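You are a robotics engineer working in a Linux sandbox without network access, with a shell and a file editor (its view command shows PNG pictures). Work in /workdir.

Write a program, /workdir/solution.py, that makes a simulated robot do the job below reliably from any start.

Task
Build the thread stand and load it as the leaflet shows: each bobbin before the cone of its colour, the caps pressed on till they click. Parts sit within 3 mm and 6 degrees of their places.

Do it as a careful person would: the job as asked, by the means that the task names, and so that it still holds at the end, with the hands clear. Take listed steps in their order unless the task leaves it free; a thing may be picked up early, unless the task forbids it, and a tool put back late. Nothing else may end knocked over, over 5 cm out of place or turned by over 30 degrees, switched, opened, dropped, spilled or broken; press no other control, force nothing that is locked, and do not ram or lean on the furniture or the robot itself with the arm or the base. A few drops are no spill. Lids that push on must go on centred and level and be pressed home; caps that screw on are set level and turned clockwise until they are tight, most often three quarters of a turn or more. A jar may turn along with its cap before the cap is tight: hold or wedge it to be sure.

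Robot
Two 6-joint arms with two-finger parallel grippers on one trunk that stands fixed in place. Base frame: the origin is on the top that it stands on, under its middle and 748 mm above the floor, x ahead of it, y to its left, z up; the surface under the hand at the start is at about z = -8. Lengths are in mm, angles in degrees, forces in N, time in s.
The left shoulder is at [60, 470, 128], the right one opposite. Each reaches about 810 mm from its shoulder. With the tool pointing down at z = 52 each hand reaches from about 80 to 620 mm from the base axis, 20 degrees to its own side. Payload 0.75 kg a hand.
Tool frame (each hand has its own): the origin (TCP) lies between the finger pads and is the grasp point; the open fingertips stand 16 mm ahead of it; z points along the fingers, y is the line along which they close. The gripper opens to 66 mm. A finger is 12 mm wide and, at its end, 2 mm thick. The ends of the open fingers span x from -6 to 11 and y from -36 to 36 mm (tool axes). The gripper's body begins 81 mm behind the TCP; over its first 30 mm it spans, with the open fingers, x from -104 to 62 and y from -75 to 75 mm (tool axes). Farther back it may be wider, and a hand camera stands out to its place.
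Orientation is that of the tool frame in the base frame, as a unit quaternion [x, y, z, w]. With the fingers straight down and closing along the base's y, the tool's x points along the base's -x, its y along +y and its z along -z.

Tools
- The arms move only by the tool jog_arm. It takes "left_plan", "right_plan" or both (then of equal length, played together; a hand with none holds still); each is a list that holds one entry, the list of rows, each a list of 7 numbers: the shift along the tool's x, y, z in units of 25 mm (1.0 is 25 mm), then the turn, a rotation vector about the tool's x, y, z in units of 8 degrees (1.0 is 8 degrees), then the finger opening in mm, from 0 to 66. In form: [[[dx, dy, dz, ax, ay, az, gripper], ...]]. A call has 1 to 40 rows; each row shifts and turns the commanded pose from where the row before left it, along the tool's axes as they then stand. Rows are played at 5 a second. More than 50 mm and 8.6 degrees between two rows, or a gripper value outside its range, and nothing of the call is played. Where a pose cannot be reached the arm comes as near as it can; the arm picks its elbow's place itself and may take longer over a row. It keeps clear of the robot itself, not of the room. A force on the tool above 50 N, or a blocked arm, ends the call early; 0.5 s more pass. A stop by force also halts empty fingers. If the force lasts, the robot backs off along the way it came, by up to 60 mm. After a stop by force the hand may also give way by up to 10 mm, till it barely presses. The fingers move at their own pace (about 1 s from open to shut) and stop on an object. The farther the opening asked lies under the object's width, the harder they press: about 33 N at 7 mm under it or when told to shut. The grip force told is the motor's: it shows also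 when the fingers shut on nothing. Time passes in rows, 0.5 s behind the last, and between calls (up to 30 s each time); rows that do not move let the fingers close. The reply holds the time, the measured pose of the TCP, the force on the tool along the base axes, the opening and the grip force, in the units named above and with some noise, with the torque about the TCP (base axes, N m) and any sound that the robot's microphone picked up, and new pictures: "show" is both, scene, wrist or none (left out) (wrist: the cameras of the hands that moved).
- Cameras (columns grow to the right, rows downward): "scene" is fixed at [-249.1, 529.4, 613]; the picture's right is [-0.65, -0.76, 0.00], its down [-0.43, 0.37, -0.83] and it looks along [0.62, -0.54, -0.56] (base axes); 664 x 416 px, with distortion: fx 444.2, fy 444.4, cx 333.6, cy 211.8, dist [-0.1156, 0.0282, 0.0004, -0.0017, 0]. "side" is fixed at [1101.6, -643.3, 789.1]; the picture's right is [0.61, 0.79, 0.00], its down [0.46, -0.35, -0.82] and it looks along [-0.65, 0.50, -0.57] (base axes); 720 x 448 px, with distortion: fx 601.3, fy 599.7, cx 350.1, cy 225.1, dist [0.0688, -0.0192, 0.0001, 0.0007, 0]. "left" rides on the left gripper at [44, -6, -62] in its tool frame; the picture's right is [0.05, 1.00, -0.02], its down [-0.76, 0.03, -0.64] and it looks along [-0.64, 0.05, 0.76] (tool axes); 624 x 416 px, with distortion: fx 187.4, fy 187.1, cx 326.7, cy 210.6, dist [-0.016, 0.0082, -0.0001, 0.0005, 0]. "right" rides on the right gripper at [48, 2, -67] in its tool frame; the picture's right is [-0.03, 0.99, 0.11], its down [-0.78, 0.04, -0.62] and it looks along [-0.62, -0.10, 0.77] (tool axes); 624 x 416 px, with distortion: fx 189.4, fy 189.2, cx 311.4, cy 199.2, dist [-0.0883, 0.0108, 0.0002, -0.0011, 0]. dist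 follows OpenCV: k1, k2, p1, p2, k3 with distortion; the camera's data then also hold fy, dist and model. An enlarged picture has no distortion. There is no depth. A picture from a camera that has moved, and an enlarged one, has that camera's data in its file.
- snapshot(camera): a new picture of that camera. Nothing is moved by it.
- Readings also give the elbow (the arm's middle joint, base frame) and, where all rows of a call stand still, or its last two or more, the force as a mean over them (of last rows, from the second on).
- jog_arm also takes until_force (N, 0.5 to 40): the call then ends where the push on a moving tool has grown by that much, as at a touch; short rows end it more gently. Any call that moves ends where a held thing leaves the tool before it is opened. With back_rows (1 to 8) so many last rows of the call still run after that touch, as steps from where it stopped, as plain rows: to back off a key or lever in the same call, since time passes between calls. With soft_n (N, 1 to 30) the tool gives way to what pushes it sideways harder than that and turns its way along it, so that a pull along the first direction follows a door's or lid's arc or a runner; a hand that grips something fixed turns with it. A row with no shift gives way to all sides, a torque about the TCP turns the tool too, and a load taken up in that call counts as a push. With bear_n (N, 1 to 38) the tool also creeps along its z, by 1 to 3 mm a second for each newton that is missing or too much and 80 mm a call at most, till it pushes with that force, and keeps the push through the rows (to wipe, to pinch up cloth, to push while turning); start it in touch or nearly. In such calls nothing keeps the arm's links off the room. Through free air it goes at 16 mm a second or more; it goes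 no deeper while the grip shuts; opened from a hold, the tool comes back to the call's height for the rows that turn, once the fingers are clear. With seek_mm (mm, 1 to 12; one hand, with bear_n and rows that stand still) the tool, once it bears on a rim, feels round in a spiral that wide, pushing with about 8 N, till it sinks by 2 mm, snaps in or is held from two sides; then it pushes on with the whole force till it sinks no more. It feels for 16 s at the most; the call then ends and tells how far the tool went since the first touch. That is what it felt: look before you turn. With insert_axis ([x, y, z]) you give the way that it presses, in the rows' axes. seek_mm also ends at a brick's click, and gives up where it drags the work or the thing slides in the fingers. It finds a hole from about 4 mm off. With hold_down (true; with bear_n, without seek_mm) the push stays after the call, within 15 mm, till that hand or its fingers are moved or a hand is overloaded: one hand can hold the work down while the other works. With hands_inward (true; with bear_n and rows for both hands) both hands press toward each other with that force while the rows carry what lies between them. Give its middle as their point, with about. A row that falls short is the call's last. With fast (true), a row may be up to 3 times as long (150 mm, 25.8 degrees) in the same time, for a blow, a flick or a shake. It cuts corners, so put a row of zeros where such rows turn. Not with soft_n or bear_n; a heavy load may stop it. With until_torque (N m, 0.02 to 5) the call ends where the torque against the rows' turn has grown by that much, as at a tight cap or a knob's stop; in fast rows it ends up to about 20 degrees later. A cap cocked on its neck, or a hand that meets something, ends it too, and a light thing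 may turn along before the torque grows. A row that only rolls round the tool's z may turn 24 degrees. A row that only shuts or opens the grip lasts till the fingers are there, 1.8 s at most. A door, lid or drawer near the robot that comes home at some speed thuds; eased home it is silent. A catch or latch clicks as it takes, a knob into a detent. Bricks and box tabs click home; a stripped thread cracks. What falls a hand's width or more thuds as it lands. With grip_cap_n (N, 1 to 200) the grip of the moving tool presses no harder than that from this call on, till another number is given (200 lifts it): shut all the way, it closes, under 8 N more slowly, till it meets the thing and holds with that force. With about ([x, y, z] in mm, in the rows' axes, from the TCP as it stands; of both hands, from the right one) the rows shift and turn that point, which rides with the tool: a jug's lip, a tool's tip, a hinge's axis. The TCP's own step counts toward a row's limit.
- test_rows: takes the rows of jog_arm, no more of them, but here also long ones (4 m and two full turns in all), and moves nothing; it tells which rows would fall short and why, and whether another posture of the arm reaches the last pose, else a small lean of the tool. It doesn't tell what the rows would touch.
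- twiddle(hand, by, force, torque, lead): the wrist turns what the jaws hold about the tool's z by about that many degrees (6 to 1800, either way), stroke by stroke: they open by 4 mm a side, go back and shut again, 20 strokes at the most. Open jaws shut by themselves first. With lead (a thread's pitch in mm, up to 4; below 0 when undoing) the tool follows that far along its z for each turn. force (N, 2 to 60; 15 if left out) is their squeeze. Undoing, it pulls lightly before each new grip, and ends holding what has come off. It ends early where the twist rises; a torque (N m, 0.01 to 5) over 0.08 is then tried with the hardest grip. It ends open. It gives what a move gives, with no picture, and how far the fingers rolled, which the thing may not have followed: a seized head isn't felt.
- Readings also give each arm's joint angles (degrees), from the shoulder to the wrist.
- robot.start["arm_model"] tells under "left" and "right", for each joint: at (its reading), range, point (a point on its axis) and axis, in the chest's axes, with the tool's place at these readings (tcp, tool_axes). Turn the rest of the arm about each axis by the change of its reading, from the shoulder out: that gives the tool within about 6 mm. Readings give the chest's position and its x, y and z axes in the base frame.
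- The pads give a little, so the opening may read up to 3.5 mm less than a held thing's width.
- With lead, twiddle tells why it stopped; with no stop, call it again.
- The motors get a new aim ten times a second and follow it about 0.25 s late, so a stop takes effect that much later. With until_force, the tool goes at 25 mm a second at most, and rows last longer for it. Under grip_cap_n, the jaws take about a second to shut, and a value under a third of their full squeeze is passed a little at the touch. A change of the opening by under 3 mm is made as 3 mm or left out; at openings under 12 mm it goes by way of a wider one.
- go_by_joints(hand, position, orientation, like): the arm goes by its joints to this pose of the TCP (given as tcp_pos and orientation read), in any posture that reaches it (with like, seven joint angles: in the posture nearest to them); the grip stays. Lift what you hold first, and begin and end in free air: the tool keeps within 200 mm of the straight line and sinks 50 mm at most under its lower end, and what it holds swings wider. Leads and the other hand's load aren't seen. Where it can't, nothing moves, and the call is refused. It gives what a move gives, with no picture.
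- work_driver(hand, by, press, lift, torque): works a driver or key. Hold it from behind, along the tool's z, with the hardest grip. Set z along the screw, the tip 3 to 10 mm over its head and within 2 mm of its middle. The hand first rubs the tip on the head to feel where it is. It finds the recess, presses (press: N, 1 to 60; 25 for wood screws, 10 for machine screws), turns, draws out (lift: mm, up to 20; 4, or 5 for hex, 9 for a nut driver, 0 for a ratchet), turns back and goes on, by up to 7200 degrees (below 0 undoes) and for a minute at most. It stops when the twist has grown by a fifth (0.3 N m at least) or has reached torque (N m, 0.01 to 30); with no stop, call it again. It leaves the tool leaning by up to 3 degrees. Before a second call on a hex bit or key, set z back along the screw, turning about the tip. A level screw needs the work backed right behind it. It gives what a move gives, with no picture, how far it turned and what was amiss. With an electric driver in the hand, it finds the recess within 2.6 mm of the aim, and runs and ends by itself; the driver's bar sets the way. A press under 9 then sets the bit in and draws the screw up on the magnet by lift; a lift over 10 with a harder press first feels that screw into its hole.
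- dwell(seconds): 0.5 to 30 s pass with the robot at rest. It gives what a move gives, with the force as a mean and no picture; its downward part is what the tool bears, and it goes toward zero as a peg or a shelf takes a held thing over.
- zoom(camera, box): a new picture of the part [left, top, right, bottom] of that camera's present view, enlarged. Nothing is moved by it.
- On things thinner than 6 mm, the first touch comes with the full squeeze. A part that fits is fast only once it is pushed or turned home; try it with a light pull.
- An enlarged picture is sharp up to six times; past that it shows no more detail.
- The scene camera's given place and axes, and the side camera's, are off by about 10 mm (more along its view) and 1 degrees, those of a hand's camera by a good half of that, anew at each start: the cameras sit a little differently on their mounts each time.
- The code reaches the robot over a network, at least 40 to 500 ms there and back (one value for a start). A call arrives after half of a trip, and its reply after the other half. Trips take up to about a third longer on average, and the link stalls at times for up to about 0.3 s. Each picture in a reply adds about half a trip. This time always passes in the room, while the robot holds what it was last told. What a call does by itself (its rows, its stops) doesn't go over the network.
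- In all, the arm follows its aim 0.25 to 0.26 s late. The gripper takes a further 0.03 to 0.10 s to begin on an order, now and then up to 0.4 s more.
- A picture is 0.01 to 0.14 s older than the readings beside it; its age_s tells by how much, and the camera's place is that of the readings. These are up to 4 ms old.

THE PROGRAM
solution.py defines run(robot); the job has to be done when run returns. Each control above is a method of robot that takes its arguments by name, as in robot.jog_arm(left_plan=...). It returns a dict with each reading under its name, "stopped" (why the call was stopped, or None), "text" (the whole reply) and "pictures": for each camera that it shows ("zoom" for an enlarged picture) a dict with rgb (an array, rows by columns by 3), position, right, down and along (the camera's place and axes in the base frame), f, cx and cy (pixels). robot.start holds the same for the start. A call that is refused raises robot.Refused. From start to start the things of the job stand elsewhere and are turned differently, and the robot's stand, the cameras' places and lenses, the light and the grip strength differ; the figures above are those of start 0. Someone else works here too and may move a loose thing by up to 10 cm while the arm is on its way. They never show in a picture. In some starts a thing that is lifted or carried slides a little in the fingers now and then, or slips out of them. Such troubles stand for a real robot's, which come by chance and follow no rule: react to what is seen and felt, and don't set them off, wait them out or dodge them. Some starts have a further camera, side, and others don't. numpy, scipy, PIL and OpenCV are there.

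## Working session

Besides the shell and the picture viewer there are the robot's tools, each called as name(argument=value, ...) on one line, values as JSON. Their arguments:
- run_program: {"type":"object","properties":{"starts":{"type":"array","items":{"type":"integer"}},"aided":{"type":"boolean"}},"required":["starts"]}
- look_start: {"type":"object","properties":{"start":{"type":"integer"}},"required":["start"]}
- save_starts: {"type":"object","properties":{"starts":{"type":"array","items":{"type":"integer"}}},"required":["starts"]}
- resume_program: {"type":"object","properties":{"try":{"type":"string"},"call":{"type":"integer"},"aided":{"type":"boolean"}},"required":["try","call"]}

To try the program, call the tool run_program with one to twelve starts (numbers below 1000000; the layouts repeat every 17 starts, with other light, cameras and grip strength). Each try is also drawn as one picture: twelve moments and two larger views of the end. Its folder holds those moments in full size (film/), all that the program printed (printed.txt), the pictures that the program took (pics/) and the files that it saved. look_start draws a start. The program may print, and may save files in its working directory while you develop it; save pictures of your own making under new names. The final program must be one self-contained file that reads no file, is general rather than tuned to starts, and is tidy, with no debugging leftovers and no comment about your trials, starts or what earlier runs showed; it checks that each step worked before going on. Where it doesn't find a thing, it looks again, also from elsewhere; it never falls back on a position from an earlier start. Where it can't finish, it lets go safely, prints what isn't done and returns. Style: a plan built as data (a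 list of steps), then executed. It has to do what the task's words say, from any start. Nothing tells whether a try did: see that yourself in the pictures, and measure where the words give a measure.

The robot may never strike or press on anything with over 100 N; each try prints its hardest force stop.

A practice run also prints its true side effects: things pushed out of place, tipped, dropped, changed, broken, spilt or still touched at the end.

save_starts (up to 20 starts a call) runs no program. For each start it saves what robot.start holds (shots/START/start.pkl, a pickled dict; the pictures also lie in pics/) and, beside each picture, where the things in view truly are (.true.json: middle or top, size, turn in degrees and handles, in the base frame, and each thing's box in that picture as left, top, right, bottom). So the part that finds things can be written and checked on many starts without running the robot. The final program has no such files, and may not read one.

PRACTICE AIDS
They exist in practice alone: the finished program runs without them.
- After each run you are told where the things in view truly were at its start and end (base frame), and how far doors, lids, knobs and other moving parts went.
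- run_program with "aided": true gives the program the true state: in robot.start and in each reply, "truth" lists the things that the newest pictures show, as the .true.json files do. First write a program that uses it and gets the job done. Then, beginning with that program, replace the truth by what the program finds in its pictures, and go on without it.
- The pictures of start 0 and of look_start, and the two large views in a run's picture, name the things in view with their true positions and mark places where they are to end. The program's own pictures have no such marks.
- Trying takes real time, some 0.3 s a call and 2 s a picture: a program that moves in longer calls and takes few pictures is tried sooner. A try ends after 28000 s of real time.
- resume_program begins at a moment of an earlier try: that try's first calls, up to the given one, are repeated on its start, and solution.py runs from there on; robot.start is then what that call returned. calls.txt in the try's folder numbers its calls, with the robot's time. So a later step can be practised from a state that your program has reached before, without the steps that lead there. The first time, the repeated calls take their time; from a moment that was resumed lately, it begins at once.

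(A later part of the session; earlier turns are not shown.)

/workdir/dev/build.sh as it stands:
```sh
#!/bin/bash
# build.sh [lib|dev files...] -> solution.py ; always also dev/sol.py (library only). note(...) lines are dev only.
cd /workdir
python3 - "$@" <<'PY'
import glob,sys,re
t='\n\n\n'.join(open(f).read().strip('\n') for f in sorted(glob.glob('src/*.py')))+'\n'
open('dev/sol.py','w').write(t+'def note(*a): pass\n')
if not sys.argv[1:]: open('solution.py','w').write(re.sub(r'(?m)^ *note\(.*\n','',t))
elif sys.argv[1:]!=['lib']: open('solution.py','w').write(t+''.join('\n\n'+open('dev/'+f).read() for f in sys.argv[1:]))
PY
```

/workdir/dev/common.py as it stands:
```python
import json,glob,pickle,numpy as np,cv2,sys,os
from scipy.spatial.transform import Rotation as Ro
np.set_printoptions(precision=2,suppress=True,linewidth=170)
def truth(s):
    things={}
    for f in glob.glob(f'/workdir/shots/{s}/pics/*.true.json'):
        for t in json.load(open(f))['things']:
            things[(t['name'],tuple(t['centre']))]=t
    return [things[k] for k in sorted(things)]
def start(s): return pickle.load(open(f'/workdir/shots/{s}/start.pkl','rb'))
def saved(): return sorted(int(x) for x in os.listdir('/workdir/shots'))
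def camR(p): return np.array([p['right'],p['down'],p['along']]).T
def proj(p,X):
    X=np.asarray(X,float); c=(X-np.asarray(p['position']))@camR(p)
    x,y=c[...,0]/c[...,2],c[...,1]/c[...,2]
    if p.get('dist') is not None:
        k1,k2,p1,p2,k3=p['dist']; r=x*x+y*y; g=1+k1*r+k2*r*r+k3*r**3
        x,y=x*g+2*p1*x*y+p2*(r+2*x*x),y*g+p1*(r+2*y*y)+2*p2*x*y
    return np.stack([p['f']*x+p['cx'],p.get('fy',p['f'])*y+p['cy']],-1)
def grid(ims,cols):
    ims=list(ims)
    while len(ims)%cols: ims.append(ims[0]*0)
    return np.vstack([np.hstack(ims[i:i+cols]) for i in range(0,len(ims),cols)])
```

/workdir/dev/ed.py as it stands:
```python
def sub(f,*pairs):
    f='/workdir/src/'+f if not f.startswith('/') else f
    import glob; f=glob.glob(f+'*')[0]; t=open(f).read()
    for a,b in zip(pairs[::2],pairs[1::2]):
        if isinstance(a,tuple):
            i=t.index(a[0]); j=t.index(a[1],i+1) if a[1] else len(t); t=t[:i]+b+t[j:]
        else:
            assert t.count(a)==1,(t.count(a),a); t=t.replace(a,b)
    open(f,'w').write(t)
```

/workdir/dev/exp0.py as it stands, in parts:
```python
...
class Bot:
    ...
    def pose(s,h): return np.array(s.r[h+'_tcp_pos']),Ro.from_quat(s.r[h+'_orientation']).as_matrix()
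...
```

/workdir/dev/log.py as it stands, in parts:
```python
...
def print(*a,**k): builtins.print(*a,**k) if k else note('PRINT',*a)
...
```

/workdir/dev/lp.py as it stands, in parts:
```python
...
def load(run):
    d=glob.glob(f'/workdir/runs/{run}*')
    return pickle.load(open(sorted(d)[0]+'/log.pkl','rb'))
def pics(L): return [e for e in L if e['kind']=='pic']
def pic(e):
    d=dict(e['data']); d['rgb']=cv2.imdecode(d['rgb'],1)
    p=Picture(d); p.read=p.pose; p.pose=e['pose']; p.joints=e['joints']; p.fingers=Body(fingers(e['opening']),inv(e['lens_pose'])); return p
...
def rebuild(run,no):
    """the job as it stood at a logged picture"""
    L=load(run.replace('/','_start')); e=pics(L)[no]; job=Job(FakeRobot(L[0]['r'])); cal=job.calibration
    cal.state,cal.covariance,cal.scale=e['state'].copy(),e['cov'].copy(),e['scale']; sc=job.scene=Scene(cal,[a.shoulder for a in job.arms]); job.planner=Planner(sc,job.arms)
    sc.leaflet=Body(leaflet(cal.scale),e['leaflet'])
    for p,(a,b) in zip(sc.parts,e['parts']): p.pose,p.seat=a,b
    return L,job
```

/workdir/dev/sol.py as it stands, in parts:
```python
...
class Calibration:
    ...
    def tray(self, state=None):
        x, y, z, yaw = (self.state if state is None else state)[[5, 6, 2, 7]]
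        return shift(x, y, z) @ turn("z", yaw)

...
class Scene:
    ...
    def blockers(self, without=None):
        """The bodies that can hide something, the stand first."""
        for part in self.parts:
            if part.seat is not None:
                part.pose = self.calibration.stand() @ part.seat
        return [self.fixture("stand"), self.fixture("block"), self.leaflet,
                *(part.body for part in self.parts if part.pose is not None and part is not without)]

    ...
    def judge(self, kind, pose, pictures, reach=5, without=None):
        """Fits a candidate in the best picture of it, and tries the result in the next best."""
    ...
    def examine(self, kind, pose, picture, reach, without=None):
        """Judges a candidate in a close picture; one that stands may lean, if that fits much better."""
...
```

View /tmp/a.png

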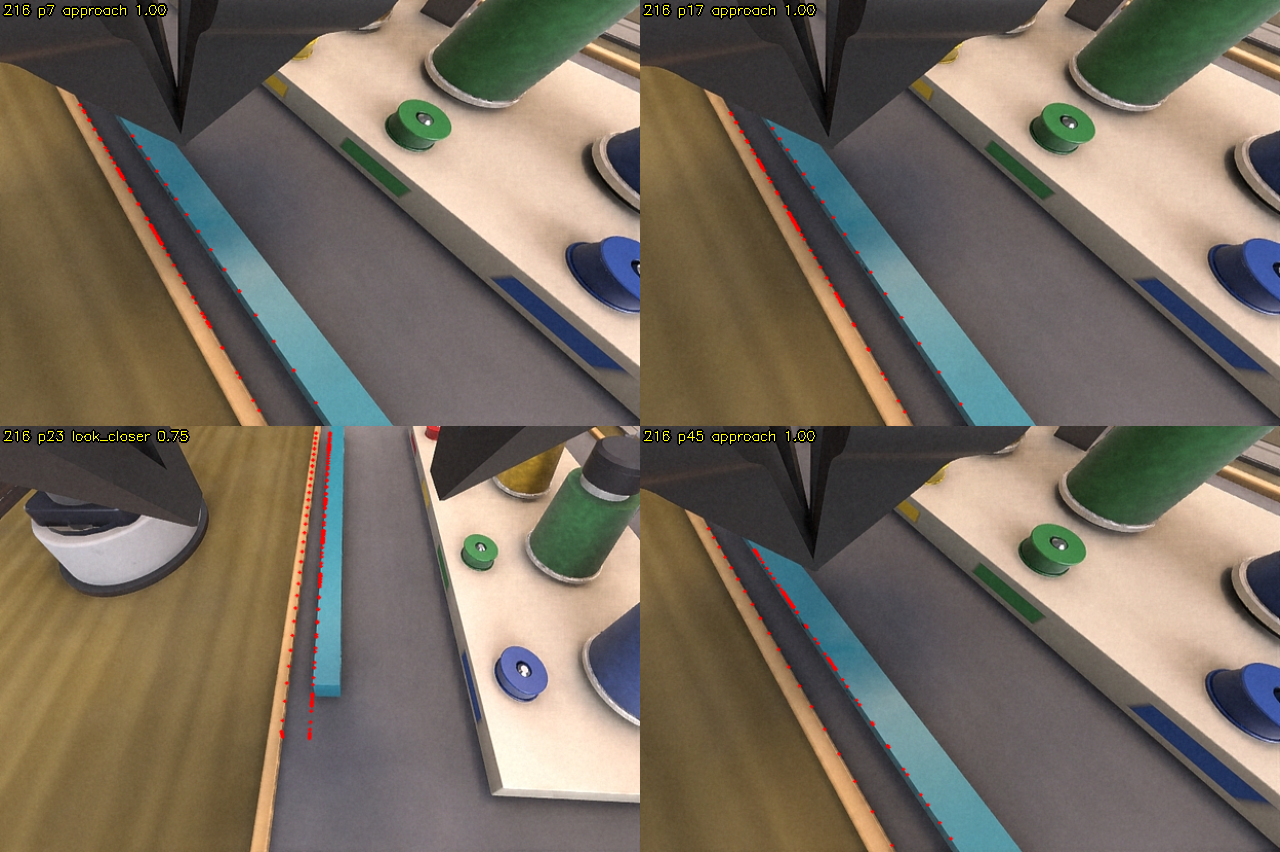

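```bash
cd /workdir/dev; python3 - <<'E'
from ed import sub
sub('40', '''        if sighting.support > 0.75 or abs(pose[2, 2]) < 0.8 or kind == "bar":
            return sighting
''','''        if kind == "bar":       # a wide search may settle on a strip of the tray beside it
            return sighting if "teal" in sighting.colours else self.judge(kind, pose, [picture], 4, without)
        if sighting.support > 0.75 or abs(pose[2, 2]) < 0.8:
            return sighting
''')
E
./build.sh lib; cat > t1.py <<'E'
from lp import *
import lp
np.set_printoptions(precision=1,suppress=True,linewidth=170)
for run in ('037_start216','038_start216'):
    L=load(run); E=pics(L); lp.load=lambda r:L
    for e in E:
        if e['tag'] not in('approach','look_closer') or not e['fits']: continue
        _,job=rebuild(run,e['no']); sc=job.scene; sc.blockers(); P=pic(e); part=sc.parts[-1]; st=e['fits'][0]['start']
        if e['tag']=='approach': st=part.pose
        s=sc.examine('bar',st,P,14,part)
        print(run,e['no'],e['tag'],round(s.support,2),s.colours,(inv(job.calibration.tray())@s.pose)[:3,3],round(s.pose[2,2],2))
E
python3 t1.py | grep approach
```

```text
037_start216 7 approach 0.65 ['steel', 'grey', 'teal', 'blue'] [-131.6   11.2  -11.4] 0.0
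037_start216 16 approach 0.74 ['steel', 'grey', 'teal', 'blue'] [-131.4    7.7  -11.8] 0.0
037_start216 23 approach 0.91 ['steel', 'grey', 'teal', 'blue'] [-99.1   5.4 -15.7] 0.23
037_start216 31 approach 0.75 ['steel', 'grey', 'teal', 'blue'] [-130.2    9.8  -12.3] 0.0
037_start216 38 approach 0.93 ['steel', 'grey', 'teal', 'blue'] [-97.3  15.8 -15.9] 0.23
037_start216 45 approach 0.83 ['steel', 'grey', 'teal', 'blue'] [-144.     7.1  -12.7] -0.0
037_start216 52 approach 0.92 ['steel', 'grey', 'teal', 'blue'] [-97.4  12.3 -15.8] 0.24
037_start216 59 approach 0.84 ['steel', 'grey', 'teal', 'blue'] [-144.4   12.1  -13.1] -0.01
037_start216 66 approach 0.92 ['steel', 'grey', 'teal', 'blue'] [-99.4  27.8 -15.9] 0.24
038_start216 7 approach 0.72 ['steel', 'grey', 'teal', 'blue'] [-131.3    7.9  -12.3] 0.0
038_start216 17 approach 0.75 ['steel', 'grey', 'teal', 'blue'] [-131.4    5.2  -11.4] 0.0
038_start216 45 approach 0.84 ['steel', 'teal', 'blue'] [-144.8    8.8  -12.5] 0.0
038_start216 76 approach 0.74 ['steel', 'grey', 'teal', 'blue'] [-131.4    7.5  -12. ] 0.0
038_start216 105 approach 0.88 ['steel', 'grey', 'teal', 'blue'] [-129.9   11.9  -11.6] -0.2
038_start216 112 approach 0.91 ['steel', 'teal', 'blue'] [-108.6   11.2  -20.7] 1.0
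```

```bash
cd /workdir/dev; ./build.sh; cd ..; wc -l solution.py; awk 'length>116{print FILENAME": "FNR": "length}' solution.py; grep -n "note(\|truth\|pickle\|open(\|start [0-9]\|trial\|TODO" solution.py; python3 -m pyflakes solution.py 2>&1 | head; python3 - <<'E'
import ast,re,collections
s=open('/workdir/solution.py').read(); t=ast.parse(s)
words=collections.Counter(re.findall(r'[A-Za-z_]\w*',s))
names=set()
for n in ast.walk(t):
    if isinstance(n,(ast.FunctionDef,ast.ClassDef)): names.add(n.name)
    elif isinstance(n,ast.Name) and isinstance(n.ctx,ast.Store): names.add(n.id)
    elif isinstance(n,ast.Attribute) and isinstance(n.ctx,ast.Store): names.add(n.attr)
    elif isinstance(n,ast.arg): names.add(n.arg)
    elif isinstance(n,ast.alias): names.add((n.asname or n.name).split('.')[0])
print('once:',[n for n in names if words[n]<2])
for f in ast.walk(t):
    if isinstance(f,ast.FunctionDef):
        st={n.id for n in ast.walk(f) if isinstance(n,ast.Name) and isinstance(n.ctx,ast.Store)}|{a.arg for a in f.args.args}
        ld={n.id for n in ast.walk(f) if isinstance(n,ast.Name) and isinstance(n.ctx,ast.Load)}
        u=st-ld-{'_','self'}
        if u: print(f.name,u)
E
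sed -n 1,22p solution.py; cp solution.py dev/clean_039.txt; rm -rf dev/src_039; cp -r src dev/src_039; df -h /workdir | tail -1
```

```text
2186 solution.py
python3.13: No module named pyflakes
once: ['__str__']
contour {'eye'}
"""Builds the thread stand and loads it as its leaflet shows.

The hand cameras are first calibrated on the stand and on the fingers. Each part is then found,
gripped, measured in the fingers, lined up with its seat by sight, seated and checked.
Lengths are in mm and angles in degrees; poses are 4 x 4 matrices.
"""
import contextlib
import itertools
import re
from collections import namedtuple
from functools import cache, cached_property
from operator import itemgetter

import cv2
import numpy as np
from numpy.linalg import inv, norm
from scipy.ndimage import gaussian_filter1d
from scipy.spatial import ConvexHull
from scipy.spatial.transform import Rotation


# ------------------------------------------------------------------------------------- poses
/dev/vda        252G   15G   68G  18% /
```

run_program(starts=[225,226,227,228,229,230,231,232])

```text
start 225: the program ran to its end; ended at 1277 s after 748 calls; force stops 0; side effects: none; picture: runs/039_start225/film.png
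truly, at the start (base frame, mm): thread stand base middle [306.0, -21.0, 42.0], turned -88.0 degrees; spool pin middle [326.0, 444.0, 4.0], turned 174.0 degrees; red thread cone middle [383.0, -246.0, 31.0], turned -76.0 degrees; red bobbin middle [202.0, -312.0, 4.0], turned 90.0 degrees; spool pin middle [256.0, 301.0, 47.0], turned 123.0 degrees; yellow thread cone middle [311.0, -232.0, 31.0], turned -88.0 degrees; yellow bobbin middle [196.0, -188.0, 4.0], turned 20.0 degrees; spool pin middle [314.0, 191.0, 49.0], turned -47.0 degrees; green thread cone middle [361.0, -334.0, 31.0], turned 36.0 degrees; green bobbin middle [353.0, -375.0, 4.0], turned 143.0 degrees; spool pin middle [378.0, 193.0, 49.0], turned -154.0 degrees; blue thread cone middle [277.0, -281.0, 31.0], turned 5.0 degrees; blue bobbin middle [301.0, -346.0, 4.0], turned 178.0 degrees; mast rod middle [343.0, 317.0, 50.0], turned 171.0 degrees; thread guide bar middle [183.0, -24.0, 6.0], turned -88.0 degrees; spool cap middle [214.0, 386.0, 2.0], turned 63.0 degrees
truly, at the end (base frame, mm): thread stand base middle [306.0, -20.0, 42.0], turned -89.0 degrees; spool pin middle [310.0, 83.0, 55.0], turned 160.0 degrees; red thread cone middle [310.0, 83.0, 57.0], turned -38.0 degrees; red bobbin middle [258.0, 83.0, 26.0], turned 129.0 degrees; spool pin middle [311.0, 15.0, 55.0], turned 101.0 degrees; yellow thread cone middle [312.0, 16.0, 57.0], turned -75.0 degrees; yellow bobbin middle [260.0, 14.0, 26.0], turned 22.0 degrees; spool pin middle [313.0, -54.0, 55.0], turned -58.0 degrees; green thread cone middle [313.0, -53.0, 57.0], turned 74.0 degrees; green bobbin middle [262.0, -55.0, 26.0], turned 123.0 degrees; spool pin middle [314.0, -123.0, 55.0], turned 173.0 degrees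; blue thread cone middle [314.0, -122.0, 57.0], turned 18.0 degrees; blue bobbin middle [264.0, -124.0, 26.0], turned -155.0 degrees; mast rod middle [358.0, -19.0, 116.0], turned 136.0 degrees; thread guide bar middle [358.0, -19.0, 157.0], turned -89.0 degrees; spool cap middle [310.0, 83.0, 99.0], turned 100.0 degrees
The stand is built and loaded.

start 226: the program ran to its end; ended at 1261 s after 663 calls; force stops 0; side effects: none; picture: runs/039_start226/film.png
truly, at the start (base frame, mm): thread stand base middle [338.0, -17.0, 41.0], turned -89.0 degrees; spool pin middle [449.0, 282.0, 51.0], turned -58.0 degrees; red thread cone middle [418.0, -219.0, 31.0], turned -89.0 degrees; red bobbin middle [263.0, -234.0, 5.0], turned -29.0 degrees; spool pin middle [435.0, 374.0, 41.0], turned 121.0 degrees; yellow thread cone middle [416.0, -300.0, 31.0], turned 124.0 degrees; yellow bobbin middle [240.0, -350.0, 5.0], turned -166.0 degrees; spool pin middle [346.0, 188.0, 48.0], turned 136.0 degrees; green thread cone middle [531.0, -259.0, 25.0], turned 76.0 degrees; green bobbin middle [220.0, -254.0, 5.0], turned 21.0 degrees; spool pin middle [408.0, 189.0, 48.0], turned -160.0 degrees; blue thread cone middle [345.0, -245.0, 31.0], turned -44.0 degrees; blue bobbin middle [321.0, -348.0, 5.0], turned -31.0 degrees; mast rod middle [375.0, 309.0, 49.0], turned -69.0 degrees; thread guide bar middle [219.0, -20.0, 6.0], turned -89.0 degrees; spool cap middle [208.0, 313.0, 9.0], turned -113.0 degrees
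truly, at the end (base frame, mm): thread stand base middle [338.0, -16.0, 41.0], turned -89.0 degrees; spool pin middle [341.0, 84.0, 54.0], turned -94.0 degrees; red thread cone middle [342.0, 85.0, 56.0], turned -87.0 degrees; red bobbin middle [292.0, 83.0, 26.0], turned -16.0 degrees; spool pin middle [343.0, 17.0, 54.0], turned 72.0 degrees; yellow thread cone middle [343.0, 18.0, 56.0], turned 161.0 degrees; yellow bobbin middle [294.0, 16.0, 26.0], turned -141.0 degrees; spool pin middle [345.0, -49.0, 54.0], turned 125.0 degrees; green thread cone middle [345.0, -48.0, 56.0], turned 63.0 degrees; green bobbin middle [296.0, -50.0, 26.0], turned 22.0 degrees; spool pin middle [346.0, -116.0, 54.0], turned -171.0 degrees; blue thread cone middle [347.0, -115.0, 56.0], turned -30.0 degrees; blue bobbin middle [297.0, -116.0, 26.0], turned -6.0 degrees; mast rod middle [388.0, -15.0, 113.0], turned -90.0 degrees; thread guide bar middle [387.0, -15.0, 152.0], turned -88.0 degrees; spool cap middle [343.0, 17.0, 97.0], turned -113.0 degrees
The stand is built and loaded.

start 227: the program ran to its end; ended at 1272 s after 763 calls; force stops 0; side effects: none; picture: runs/039_start227/film.png
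truly, at the start (base frame, mm): thread stand base middle [337.0, 4.0, 46.0], turned -100.0 degrees; spool pin middle [398.0, 266.0, 52.0], turned -23.0 degrees; red thread cone middle [187.0, -162.0, 35.0], turned 129.0 degrees; red bobbin middle [280.0, -261.0, 9.0], turned 38.0 degrees; spool pin middle [458.0, 400.0, 45.0], turned -88.0 degrees; yellow thread cone middle [312.0, -187.0, 35.0], turned -146.0 degrees; yellow bobbin middle [574.0, -273.0, 3.0], turned -19.0 degrees; spool pin middle [387.0, 205.0, 52.0], turned -17.0 degrees; green thread cone middle [484.0, -286.0, 29.0], turned -34.0 degrees; green bobbin middle [325.0, -340.0, 9.0], turned 69.0 degrees; spool pin middle [448.0, 194.0, 52.0], turned -68.0 degrees; blue thread cone middle [372.0, -194.0, 35.0], turned 26.0 degrees; blue bobbin middle [193.0, -314.0, 9.0], turned -28.0 degrees; mast rod middle [439.0, 319.0, 53.0], turned -103.0 degrees; thread guide bar middle [218.0, 25.0, 10.0], turned -100.0 degrees; spool cap middle [360.0, 322.0, 13.0], turned 69.0 degrees
truly, at the end (base frame, mm): thread stand base middle [337.0, 5.0, 46.0], turned -100.0 degrees; spool pin middle [337.0, -29.0, 58.0], turned -56.0 degrees; red thread cone middle [362.0, 103.0, 60.0], turned 156.0 degrees; red bobbin middle [312.0, 113.0, 30.0], turned 87.0 degrees; spool pin middle [362.0, 104.0, 58.0], turned -131.0 degrees; yellow thread cone middle [349.0, 38.0, 60.0], turned -132.0 degrees; yellow bobbin middle [300.0, 47.0, 30.0], turned -5.0 degrees; spool pin middle [325.0, -95.0, 58.0], turned -39.0 degrees; green thread cone middle [337.0, -28.0, 60.0], turned -7.0 degrees; green bobbin middle [288.0, -19.0, 30.0], turned 84.0 degrees; spool pin middle [349.0, 37.0, 58.0], turned -90.0 degrees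; blue thread cone middle [324.0, -94.0, 60.0], turned 41.0 degrees; blue bobbin middle [276.0, -85.0, 30.0], turned -13.0 degrees; mast rod middle [386.0, -4.0, 118.0], turned -136.0 degrees; thread guide bar middle [386.0, -4.0, 158.0], turned -100.0 degrees; spool cap middle [337.0, -29.0, 102.0], turned 36.0 degrees
The stand is built and loaded.

start 228: the program ran to its end; ended at 1476 s after 782 calls; force stops 0; side effects: none; picture: runs/039_start228/film.png
truly, at the start (base frame, mm): thread stand base middle [339.0, -4.0, 39.0], turned -87.0 degrees; spool pin middle [247.0, 300.0, 9.0], turned -83.0 degrees; red thread cone middle [424.0, -203.0, 29.0], turned -87.0 degrees; red bobbin middle [212.0, -200.0, 3.0], turned 112.0 degrees; spool pin middle [399.0, 264.0, 46.0], turned 72.0 degrees; yellow thread cone middle [349.0, -207.0, 29.0], turned -87.0 degrees; yellow bobbin middle [252.0, -303.0, 3.0], turned 68.0 degrees; spool pin middle [341.0, 199.0, 46.0], turned 4.0 degrees; green thread cone middle [422.0, -266.0, 29.0], turned 172.0 degrees; green bobbin middle [319.0, -330.0, 3.0], turned -5.0 degrees; spool pin middle [402.0, 202.0, 46.0], turned 113.0 degrees; blue thread cone middle [334.0, -292.0, 29.0], turned -68.0 degrees; blue bobbin middle [258.0, -225.0, 3.0], turned -37.0 degrees; mast rod middle [366.0, 321.0, 47.0], turned -133.0 degrees; thread guide bar middle [220.0, -11.0, 5.0], turned -87.0 degrees; spool cap middle [214.0, 316.0, 7.0], turned -97.0 degrees
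truly, at the end (base frame, mm): thread stand base middle [339.0, -4.0, 39.0], turned -87.0 degrees; spool pin middle [340.0, 95.0, 52.0], turned -96.0 degrees; red thread cone middle [340.0, 96.0, 54.0], turned 0.0 degrees; red bobbin middle [291.0, 93.0, 24.0], turned 138.0 degrees; spool pin middle [343.0, 30.0, 52.0], turned 50.0 degrees; yellow thread cone middle [343.0, 31.0, 54.0], turned -101.0 degrees; yellow bobbin middle [294.0, 27.0, 24.0], turned 95.0 degrees; spool pin middle [346.0, -36.0, 52.0], turned -6.0 degrees; green thread cone middle [347.0, -36.0, 54.0], turned -161.0 degrees; green bobbin middle [298.0, -39.0, 24.0], turned -2.0 degrees; spool pin middle [350.0, -103.0, 52.0], turned 82.0 degrees; blue thread cone middle [350.0, -103.0, 54.0], turned -40.0 degrees; blue bobbin middle [301.0, -105.0, 24.0], turned -37.0 degrees; mast rod middle [388.0, -2.0, 110.0], turned -166.0 degrees; thread guide bar middle [389.0, -2.0, 150.0], turned -87.0 degrees; spool cap middle [343.0, 30.0, 95.0], turned -107.0 degrees
Trying again, the yellow cone at station 2: it is not where it was seen
The stand is built and loaded.

start 229: the program ran to its end; ended at 1565 s after 753 calls; force stops 0; side effects: none; picture: runs/039_start229/film.png
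truly, at the start (base frame, mm): thread stand base middle [281.0, -8.0, 47.0], turned -93.0 degrees; spool pin middle [168.0, 330.0, 51.0], turned -67.0 degrees; red thread cone middle [342.0, -212.0, 36.0], turned -93.0 degrees; red bobbin middle [264.0, -394.0, 5.0], turned -179.0 degrees; spool pin middle [404.0, 360.0, 46.0], turned -35.0 degrees; yellow thread cone middle [268.0, -207.0, 36.0], turned -93.0 degrees; yellow bobbin middle [156.0, -252.0, 11.0], turned 177.0 degrees; spool pin middle [305.0, 191.0, 53.0], turned -74.0 degrees; green thread cone middle [345.0, -332.0, 36.0], turned -115.0 degrees; green bobbin middle [157.0, -329.0, 11.0], turned -69.0 degrees; spool pin middle [366.0, 188.0, 53.0], turned 149.0 degrees; blue thread cone middle [274.0, -286.0, 36.0], turned -76.0 degrees; blue bobbin middle [205.0, -382.0, 5.0], turned 40.0 degrees; mast rod middle [343.0, 308.0, 54.0], turned 159.0 degrees; thread guide bar middle [164.0, -1.0, 12.0], turned -93.0 degrees; spool cap middle [171.0, 269.0, 14.0], turned 143.0 degrees
truly, at the end (base frame, mm): thread stand base middle [281.0, -8.0, 47.0], turned -93.0 degrees; spool pin middle [288.0, 25.0, 59.0], turned -83.0 degrees; red thread cone middle [293.0, 90.0, 61.0], turned -113.0 degrees; red bobbin middle [244.0, 93.0, 32.0], turned -179.0 degrees; spool pin middle [285.0, -41.0, 59.0], turned -87.0 degrees; yellow thread cone middle [289.0, 26.0, 61.0], turned -97.0 degrees; yellow bobbin middle [240.0, 27.0, 32.0], turned 175.0 degrees; spool pin middle [292.0, 89.0, 59.0], turned -116.0 degrees; green thread cone middle [285.0, -41.0, 61.0], turned -102.0 degrees; green bobbin middle [237.0, -38.0, 32.0], turned -60.0 degrees; spool pin middle [281.0, -106.0, 59.0], turned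 121.0 degrees; blue thread cone middle [282.0, -105.0, 61.0], turned -68.0 degrees; blue bobbin middle [233.0, -103.0, 32.0], turned 37.0 degrees; mast rod middle [329.0, -11.0, 116.0], turned 108.0 degrees; thread guide bar middle [329.0, -11.0, 156.0], turned -93.0 degrees; spool cap middle [285.0, -41.0, 101.0], turned 151.0 degrees
Trying again, the grey pin at station 4: stopped in row 8 (left hand): the held thing left the tool
The stand is built and loaded.

start 230: the program ran to its end; ended at 1480 s after 776 calls; force stops 0; side effects: none; picture: runs/039_start230/film.png
truly, at the start (base frame, mm): thread stand base middle [333.0, -41.0, 39.0], turned -86.0 degrees; spool pin middle [387.0, 352.0, 38.0], turned 179.0 degrees; red thread cone middle [421.0, -239.0, 28.0], turned -86.0 degrees; red bobbin middle [284.0, -354.0, 3.0], turned 125.0 degrees; spool pin middle [166.0, 244.0, 44.0], turned -59.0 degrees; yellow thread cone middle [345.0, -244.0, 28.0], turned -86.0 degrees; yellow bobbin middle [334.0, -422.0, -3.0], turned 72.0 degrees; spool pin middle [333.0, 162.0, 45.0], turned -40.0 degrees; green thread cone middle [345.0, -354.0, 28.0], turned 165.0 degrees; green bobbin middle [420.0, -359.0, 3.0], turned 90.0 degrees; spool pin middle [394.0, 166.0, 45.0], turned 131.0 degrees; blue thread cone middle [233.0, -275.0, 28.0], turned 161.0 degrees; blue bobbin middle [528.0, -282.0, -3.0], turned 116.0 degrees; mast rod middle [356.0, 284.0, 46.0], turned 70.0 degrees; thread guide bar middle [214.0, -49.0, 4.0], turned -86.0 degrees; spool cap middle [257.0, 285.0, 6.0], turned 109.0 degrees
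truly, at the end (base frame, mm): thread stand base middle [333.0, -42.0, 39.0], turned -86.0 degrees; spool pin middle [332.0, 57.0, 51.0], turned 135.0 degrees; red thread cone middle [332.0, 57.0, 53.0], turned -73.0 degrees; red bobbin middle [283.0, 55.0, 24.0], turned -159.0 degrees; spool pin middle [337.0, -8.0, 51.0], turned -55.0 degrees; yellow thread cone middle [337.0, -7.0, 53.0], turned -57.0 degrees; yellow bobbin middle [288.0, -12.0, 24.0], turned 64.0 degrees; spool pin middle [341.0, -75.0, 51.0], turned -48.0 degrees; green thread cone middle [342.0, -74.0, 53.0], turned -166.0 degrees; green bobbin middle [292.0, -77.0, 24.0], turned 119.0 degrees; spool pin middle [346.0, -141.0, 51.0], turned 122.0 degrees; blue thread cone middle [345.0, -142.0, 53.0], turned 164.0 degrees; blue bobbin middle [296.0, -143.0, 24.0], turned 78.0 degrees; mast rod middle [382.0, -39.0, 110.0], turned 24.0 degrees; thread guide bar middle [382.0, -38.0, 149.0], turned -86.0 degrees; spool cap middle [337.0, -8.0, 94.0], turned 101.0 degrees
The stand is built and loaded.

start 231: the program ran to its end; ended at 1357 s after 690 calls; force stops 0; side effects: none; picture: runs/039_start231/film.png
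truly, at the start (base frame, mm): thread stand base middle [325.0, -15.0, 39.0], turned -84.0 degrees; spool pin middle [310.0, 248.0, 46.0], turned -9.0 degrees; red thread cone middle [420.0, -208.0, 29.0], turned -84.0 degrees; red bobbin middle [372.0, -394.0, -2.0], turned 107.0 degrees; spool pin middle [342.0, 365.0, 39.0], turned -63.0 degrees; yellow thread cone middle [345.0, -216.0, 29.0], turned -84.0 degrees; yellow bobbin middle [463.0, -325.0, 4.0], turned -61.0 degrees; spool pin middle [317.0, 187.0, 46.0], turned 130.0 degrees; green thread cone middle [299.0, -341.0, 29.0], turned 63.0 degrees; green bobbin middle [208.0, -223.0, 4.0], turned -150.0 degrees; spool pin middle [377.0, 194.0, 46.0], turned 68.0 degrees; blue thread cone middle [397.0, -296.0, 29.0], turned 180.0 degrees; blue bobbin middle [414.0, -348.0, 4.0], turned 114.0 degrees; mast rod middle [335.0, 309.0, 47.0], turned 5.0 degrees; thread guide bar middle [207.0, -27.0, 5.0], turned -84.0 degrees; spool cap middle [156.0, 356.0, 1.0], turned -77.0 degrees
truly, at the end (base frame, mm): thread stand base middle [325.0, -15.0, 39.0], turned -84.0 degrees; spool pin middle [321.0, 84.0, 52.0], turned -14.0 degrees; red thread cone middle [321.0, 85.0, 54.0], turned -54.0 degrees; red bobbin middle [272.0, 79.0, 24.0], turned 128.0 degrees; spool pin middle [334.0, -47.0, 52.0], turned -102.0 degrees; yellow thread cone middle [327.0, 18.0, 54.0], turned -53.0 degrees; yellow bobbin middle [279.0, 14.0, 24.0], turned -5.0 degrees; spool pin middle [341.0, -112.0, 52.0], turned 100.0 degrees; green thread cone middle [334.0, -46.0, 54.0], turned 96.0 degrees; green bobbin middle [286.0, -52.0, 24.0], turned -106.0 degrees; spool pin middle [327.0, 18.0, 52.0], turned 51.0 degrees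; blue thread cone middle [341.0, -112.0, 54.0], turned -149.0 degrees; blue bobbin middle [293.0, -117.0, 24.0], turned 74.0 degrees; mast rod middle [374.0, -10.0, 110.0], turned -26.0 degrees; thread guide bar middle [374.0, -10.0, 149.0], turned -84.0 degrees; spool cap middle [321.0, 84.0, 94.0], turned -142.0 degrees
The stand is built and loaded.

start 232: the program ran to its end; ended at 1361 s after 768 calls; force stops 0; side effects: none; picture: runs/039_start232/film.png
truly, at the start (base frame, mm): thread stand base middle [297.0, -13.0, 44.0], turned -91.0 degrees; spool pin middle [393.0, 347.0, 53.0], turned -91.0 degrees; red thread cone middle [389.0, -346.0, 33.0], turned -155.0 degrees; red bobbin middle [226.0, -311.0, 7.0], turned -23.0 degrees; spool pin middle [463.0, 268.0, 7.0], turned 103.0 degrees; yellow thread cone middle [353.0, -214.0, 33.0], turned -89.0 degrees; yellow bobbin middle [234.0, -256.0, 7.0], turned -87.0 degrees; spool pin middle [314.0, 196.0, 51.0], turned 154.0 degrees; green thread cone middle [274.0, -313.0, 33.0], turned 174.0 degrees; green bobbin middle [177.0, -229.0, 7.0], turned 83.0 degrees; spool pin middle [378.0, 195.0, 51.0], turned 0.0 degrees; blue thread cone middle [300.0, -211.0, 33.0], turned -176.0 degrees; blue bobbin middle [331.0, -264.0, 7.0], turned 120.0 degrees; mast rod middle [348.0, 320.0, 52.0], turned -147.0 degrees; thread guide bar middle [175.0, -11.0, 8.0], turned -91.0 degrees; spool cap middle [157.0, 340.0, 10.0], turned 27.0 degrees
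truly, at the end (base frame, mm): thread stand base middle [297.0, -12.0, 44.0], turned -91.0 degrees; spool pin middle [304.0, 22.0, 57.0], turned -127.0 degrees; red thread cone middle [306.0, 90.0, 59.0], turned -96.0 degrees; red bobbin middle [255.0, 92.0, 28.0], turned 24.0 degrees; spool pin middle [306.0, 90.0, 57.0], turned -84.0 degrees; yellow thread cone middle [304.0, 23.0, 59.0], turned -52.0 degrees; yellow bobbin middle [253.0, 24.0, 28.0], turned -110.0 degrees; spool pin middle [302.0, -46.0, 57.0], turned 142.0 degrees; green thread cone middle [303.0, -45.0, 59.0], turned -161.0 degrees; green bobbin middle [252.0, -45.0, 28.0], turned 82.0 degrees; spool pin middle [301.0, -115.0, 57.0], turned -35.0 degrees; blue thread cone middle [302.0, -115.0, 59.0], turned -176.0 degrees; blue bobbin middle [250.0, -114.0, 28.0], turned -120.0 degrees; mast rod middle [348.0, -13.0, 117.0], turned -159.0 degrees; thread guide bar middle [348.0, -13.0, 158.0], turned -91.0 degrees; spool cap middle [306.0, 90.0, 101.0], turned 85.0 degrees
The stand is built and loaded.
```

```bash
cd /workdir; ls runs/039_start225 runs/039_start225/film; cat dev/mont.py
```

```text
runs/039_start225:
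calls.txt
film
film.png
pics
printed.txt
solution.py

runs/039_start225/film:
00_0s.png
01_39s.png
02_85s.png
03_130s.png
04_229s.png
05_324s.png
06_402s.png
07_558s.png
08_772s.png
09_950s.png
10_1109s.png
11_1277s.png
import sys,cv2,numpy as np
# usage: mont.py out cols width [rot] files...
out,cols,w=sys.argv[1],int(sys.argv[2]),int(sys.argv[3]); fs=sys.argv[4:]
rot=False
if fs[0]=='rot': rot=True; fs=fs[1:]
ims=[]
for f in fs:
    im=cv2.imread(f)
    if im is None: print('missing',f); continue
    if rot: im=im[::-1,::-1]
    h=w*2//3
    s=min(w/im.shape[1],h/im.shape[0])
    im=cv2.resize(im,None,fx=s,fy=s,interpolation=cv2.INTER_AREA if s<1 else cv2.INTER_CUBIC)
    c=np.zeros((h,w,3),np.uint8); c[:im.shape[0],:im.shape[1]]=im[:h,:w]
    p=f.split('/'); lab=p[-1][:-4]
    if p[0]=='runs': lab=p[1].replace('start','s')+' '+lab
    cv2.putText(c,lab,(3,14),0,.45,(0,0,0),3);cv2.putText(c,lab,(3,14),0,.45,(0,255,255),1)
    ims.append(c)
while len(ims)%cols: ims.append(ims[0]*0)
cv2.imwrite(out,np.vstack([np.hstack(ims[i:i+cols]) for i in range(0,len(ims),cols)]))
```

```bash
cd /workdir; F=""; for s in 225 226 227 228 229 230 231 232; do F="$F $(ls runs/039_start$s/pics/*.png | sort -V | tail -1)"; done; echo $F; python3 dev/mont.py /tmp/m.png 4 480 $F
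```

```text
runs/039_start225/pics/800_zoom.png runs/039_start226/pics/716_zoom.png runs/039_start227/pics/816_zoom.png runs/039_start228/pics/836_zoom.png runs/039_start229/pics/810_zoom.png runs/039_start230/pics/832_zoom.png runs/039_start231/pics/745_zoom.png runs/039_start232/pics/822_zoom.png
```

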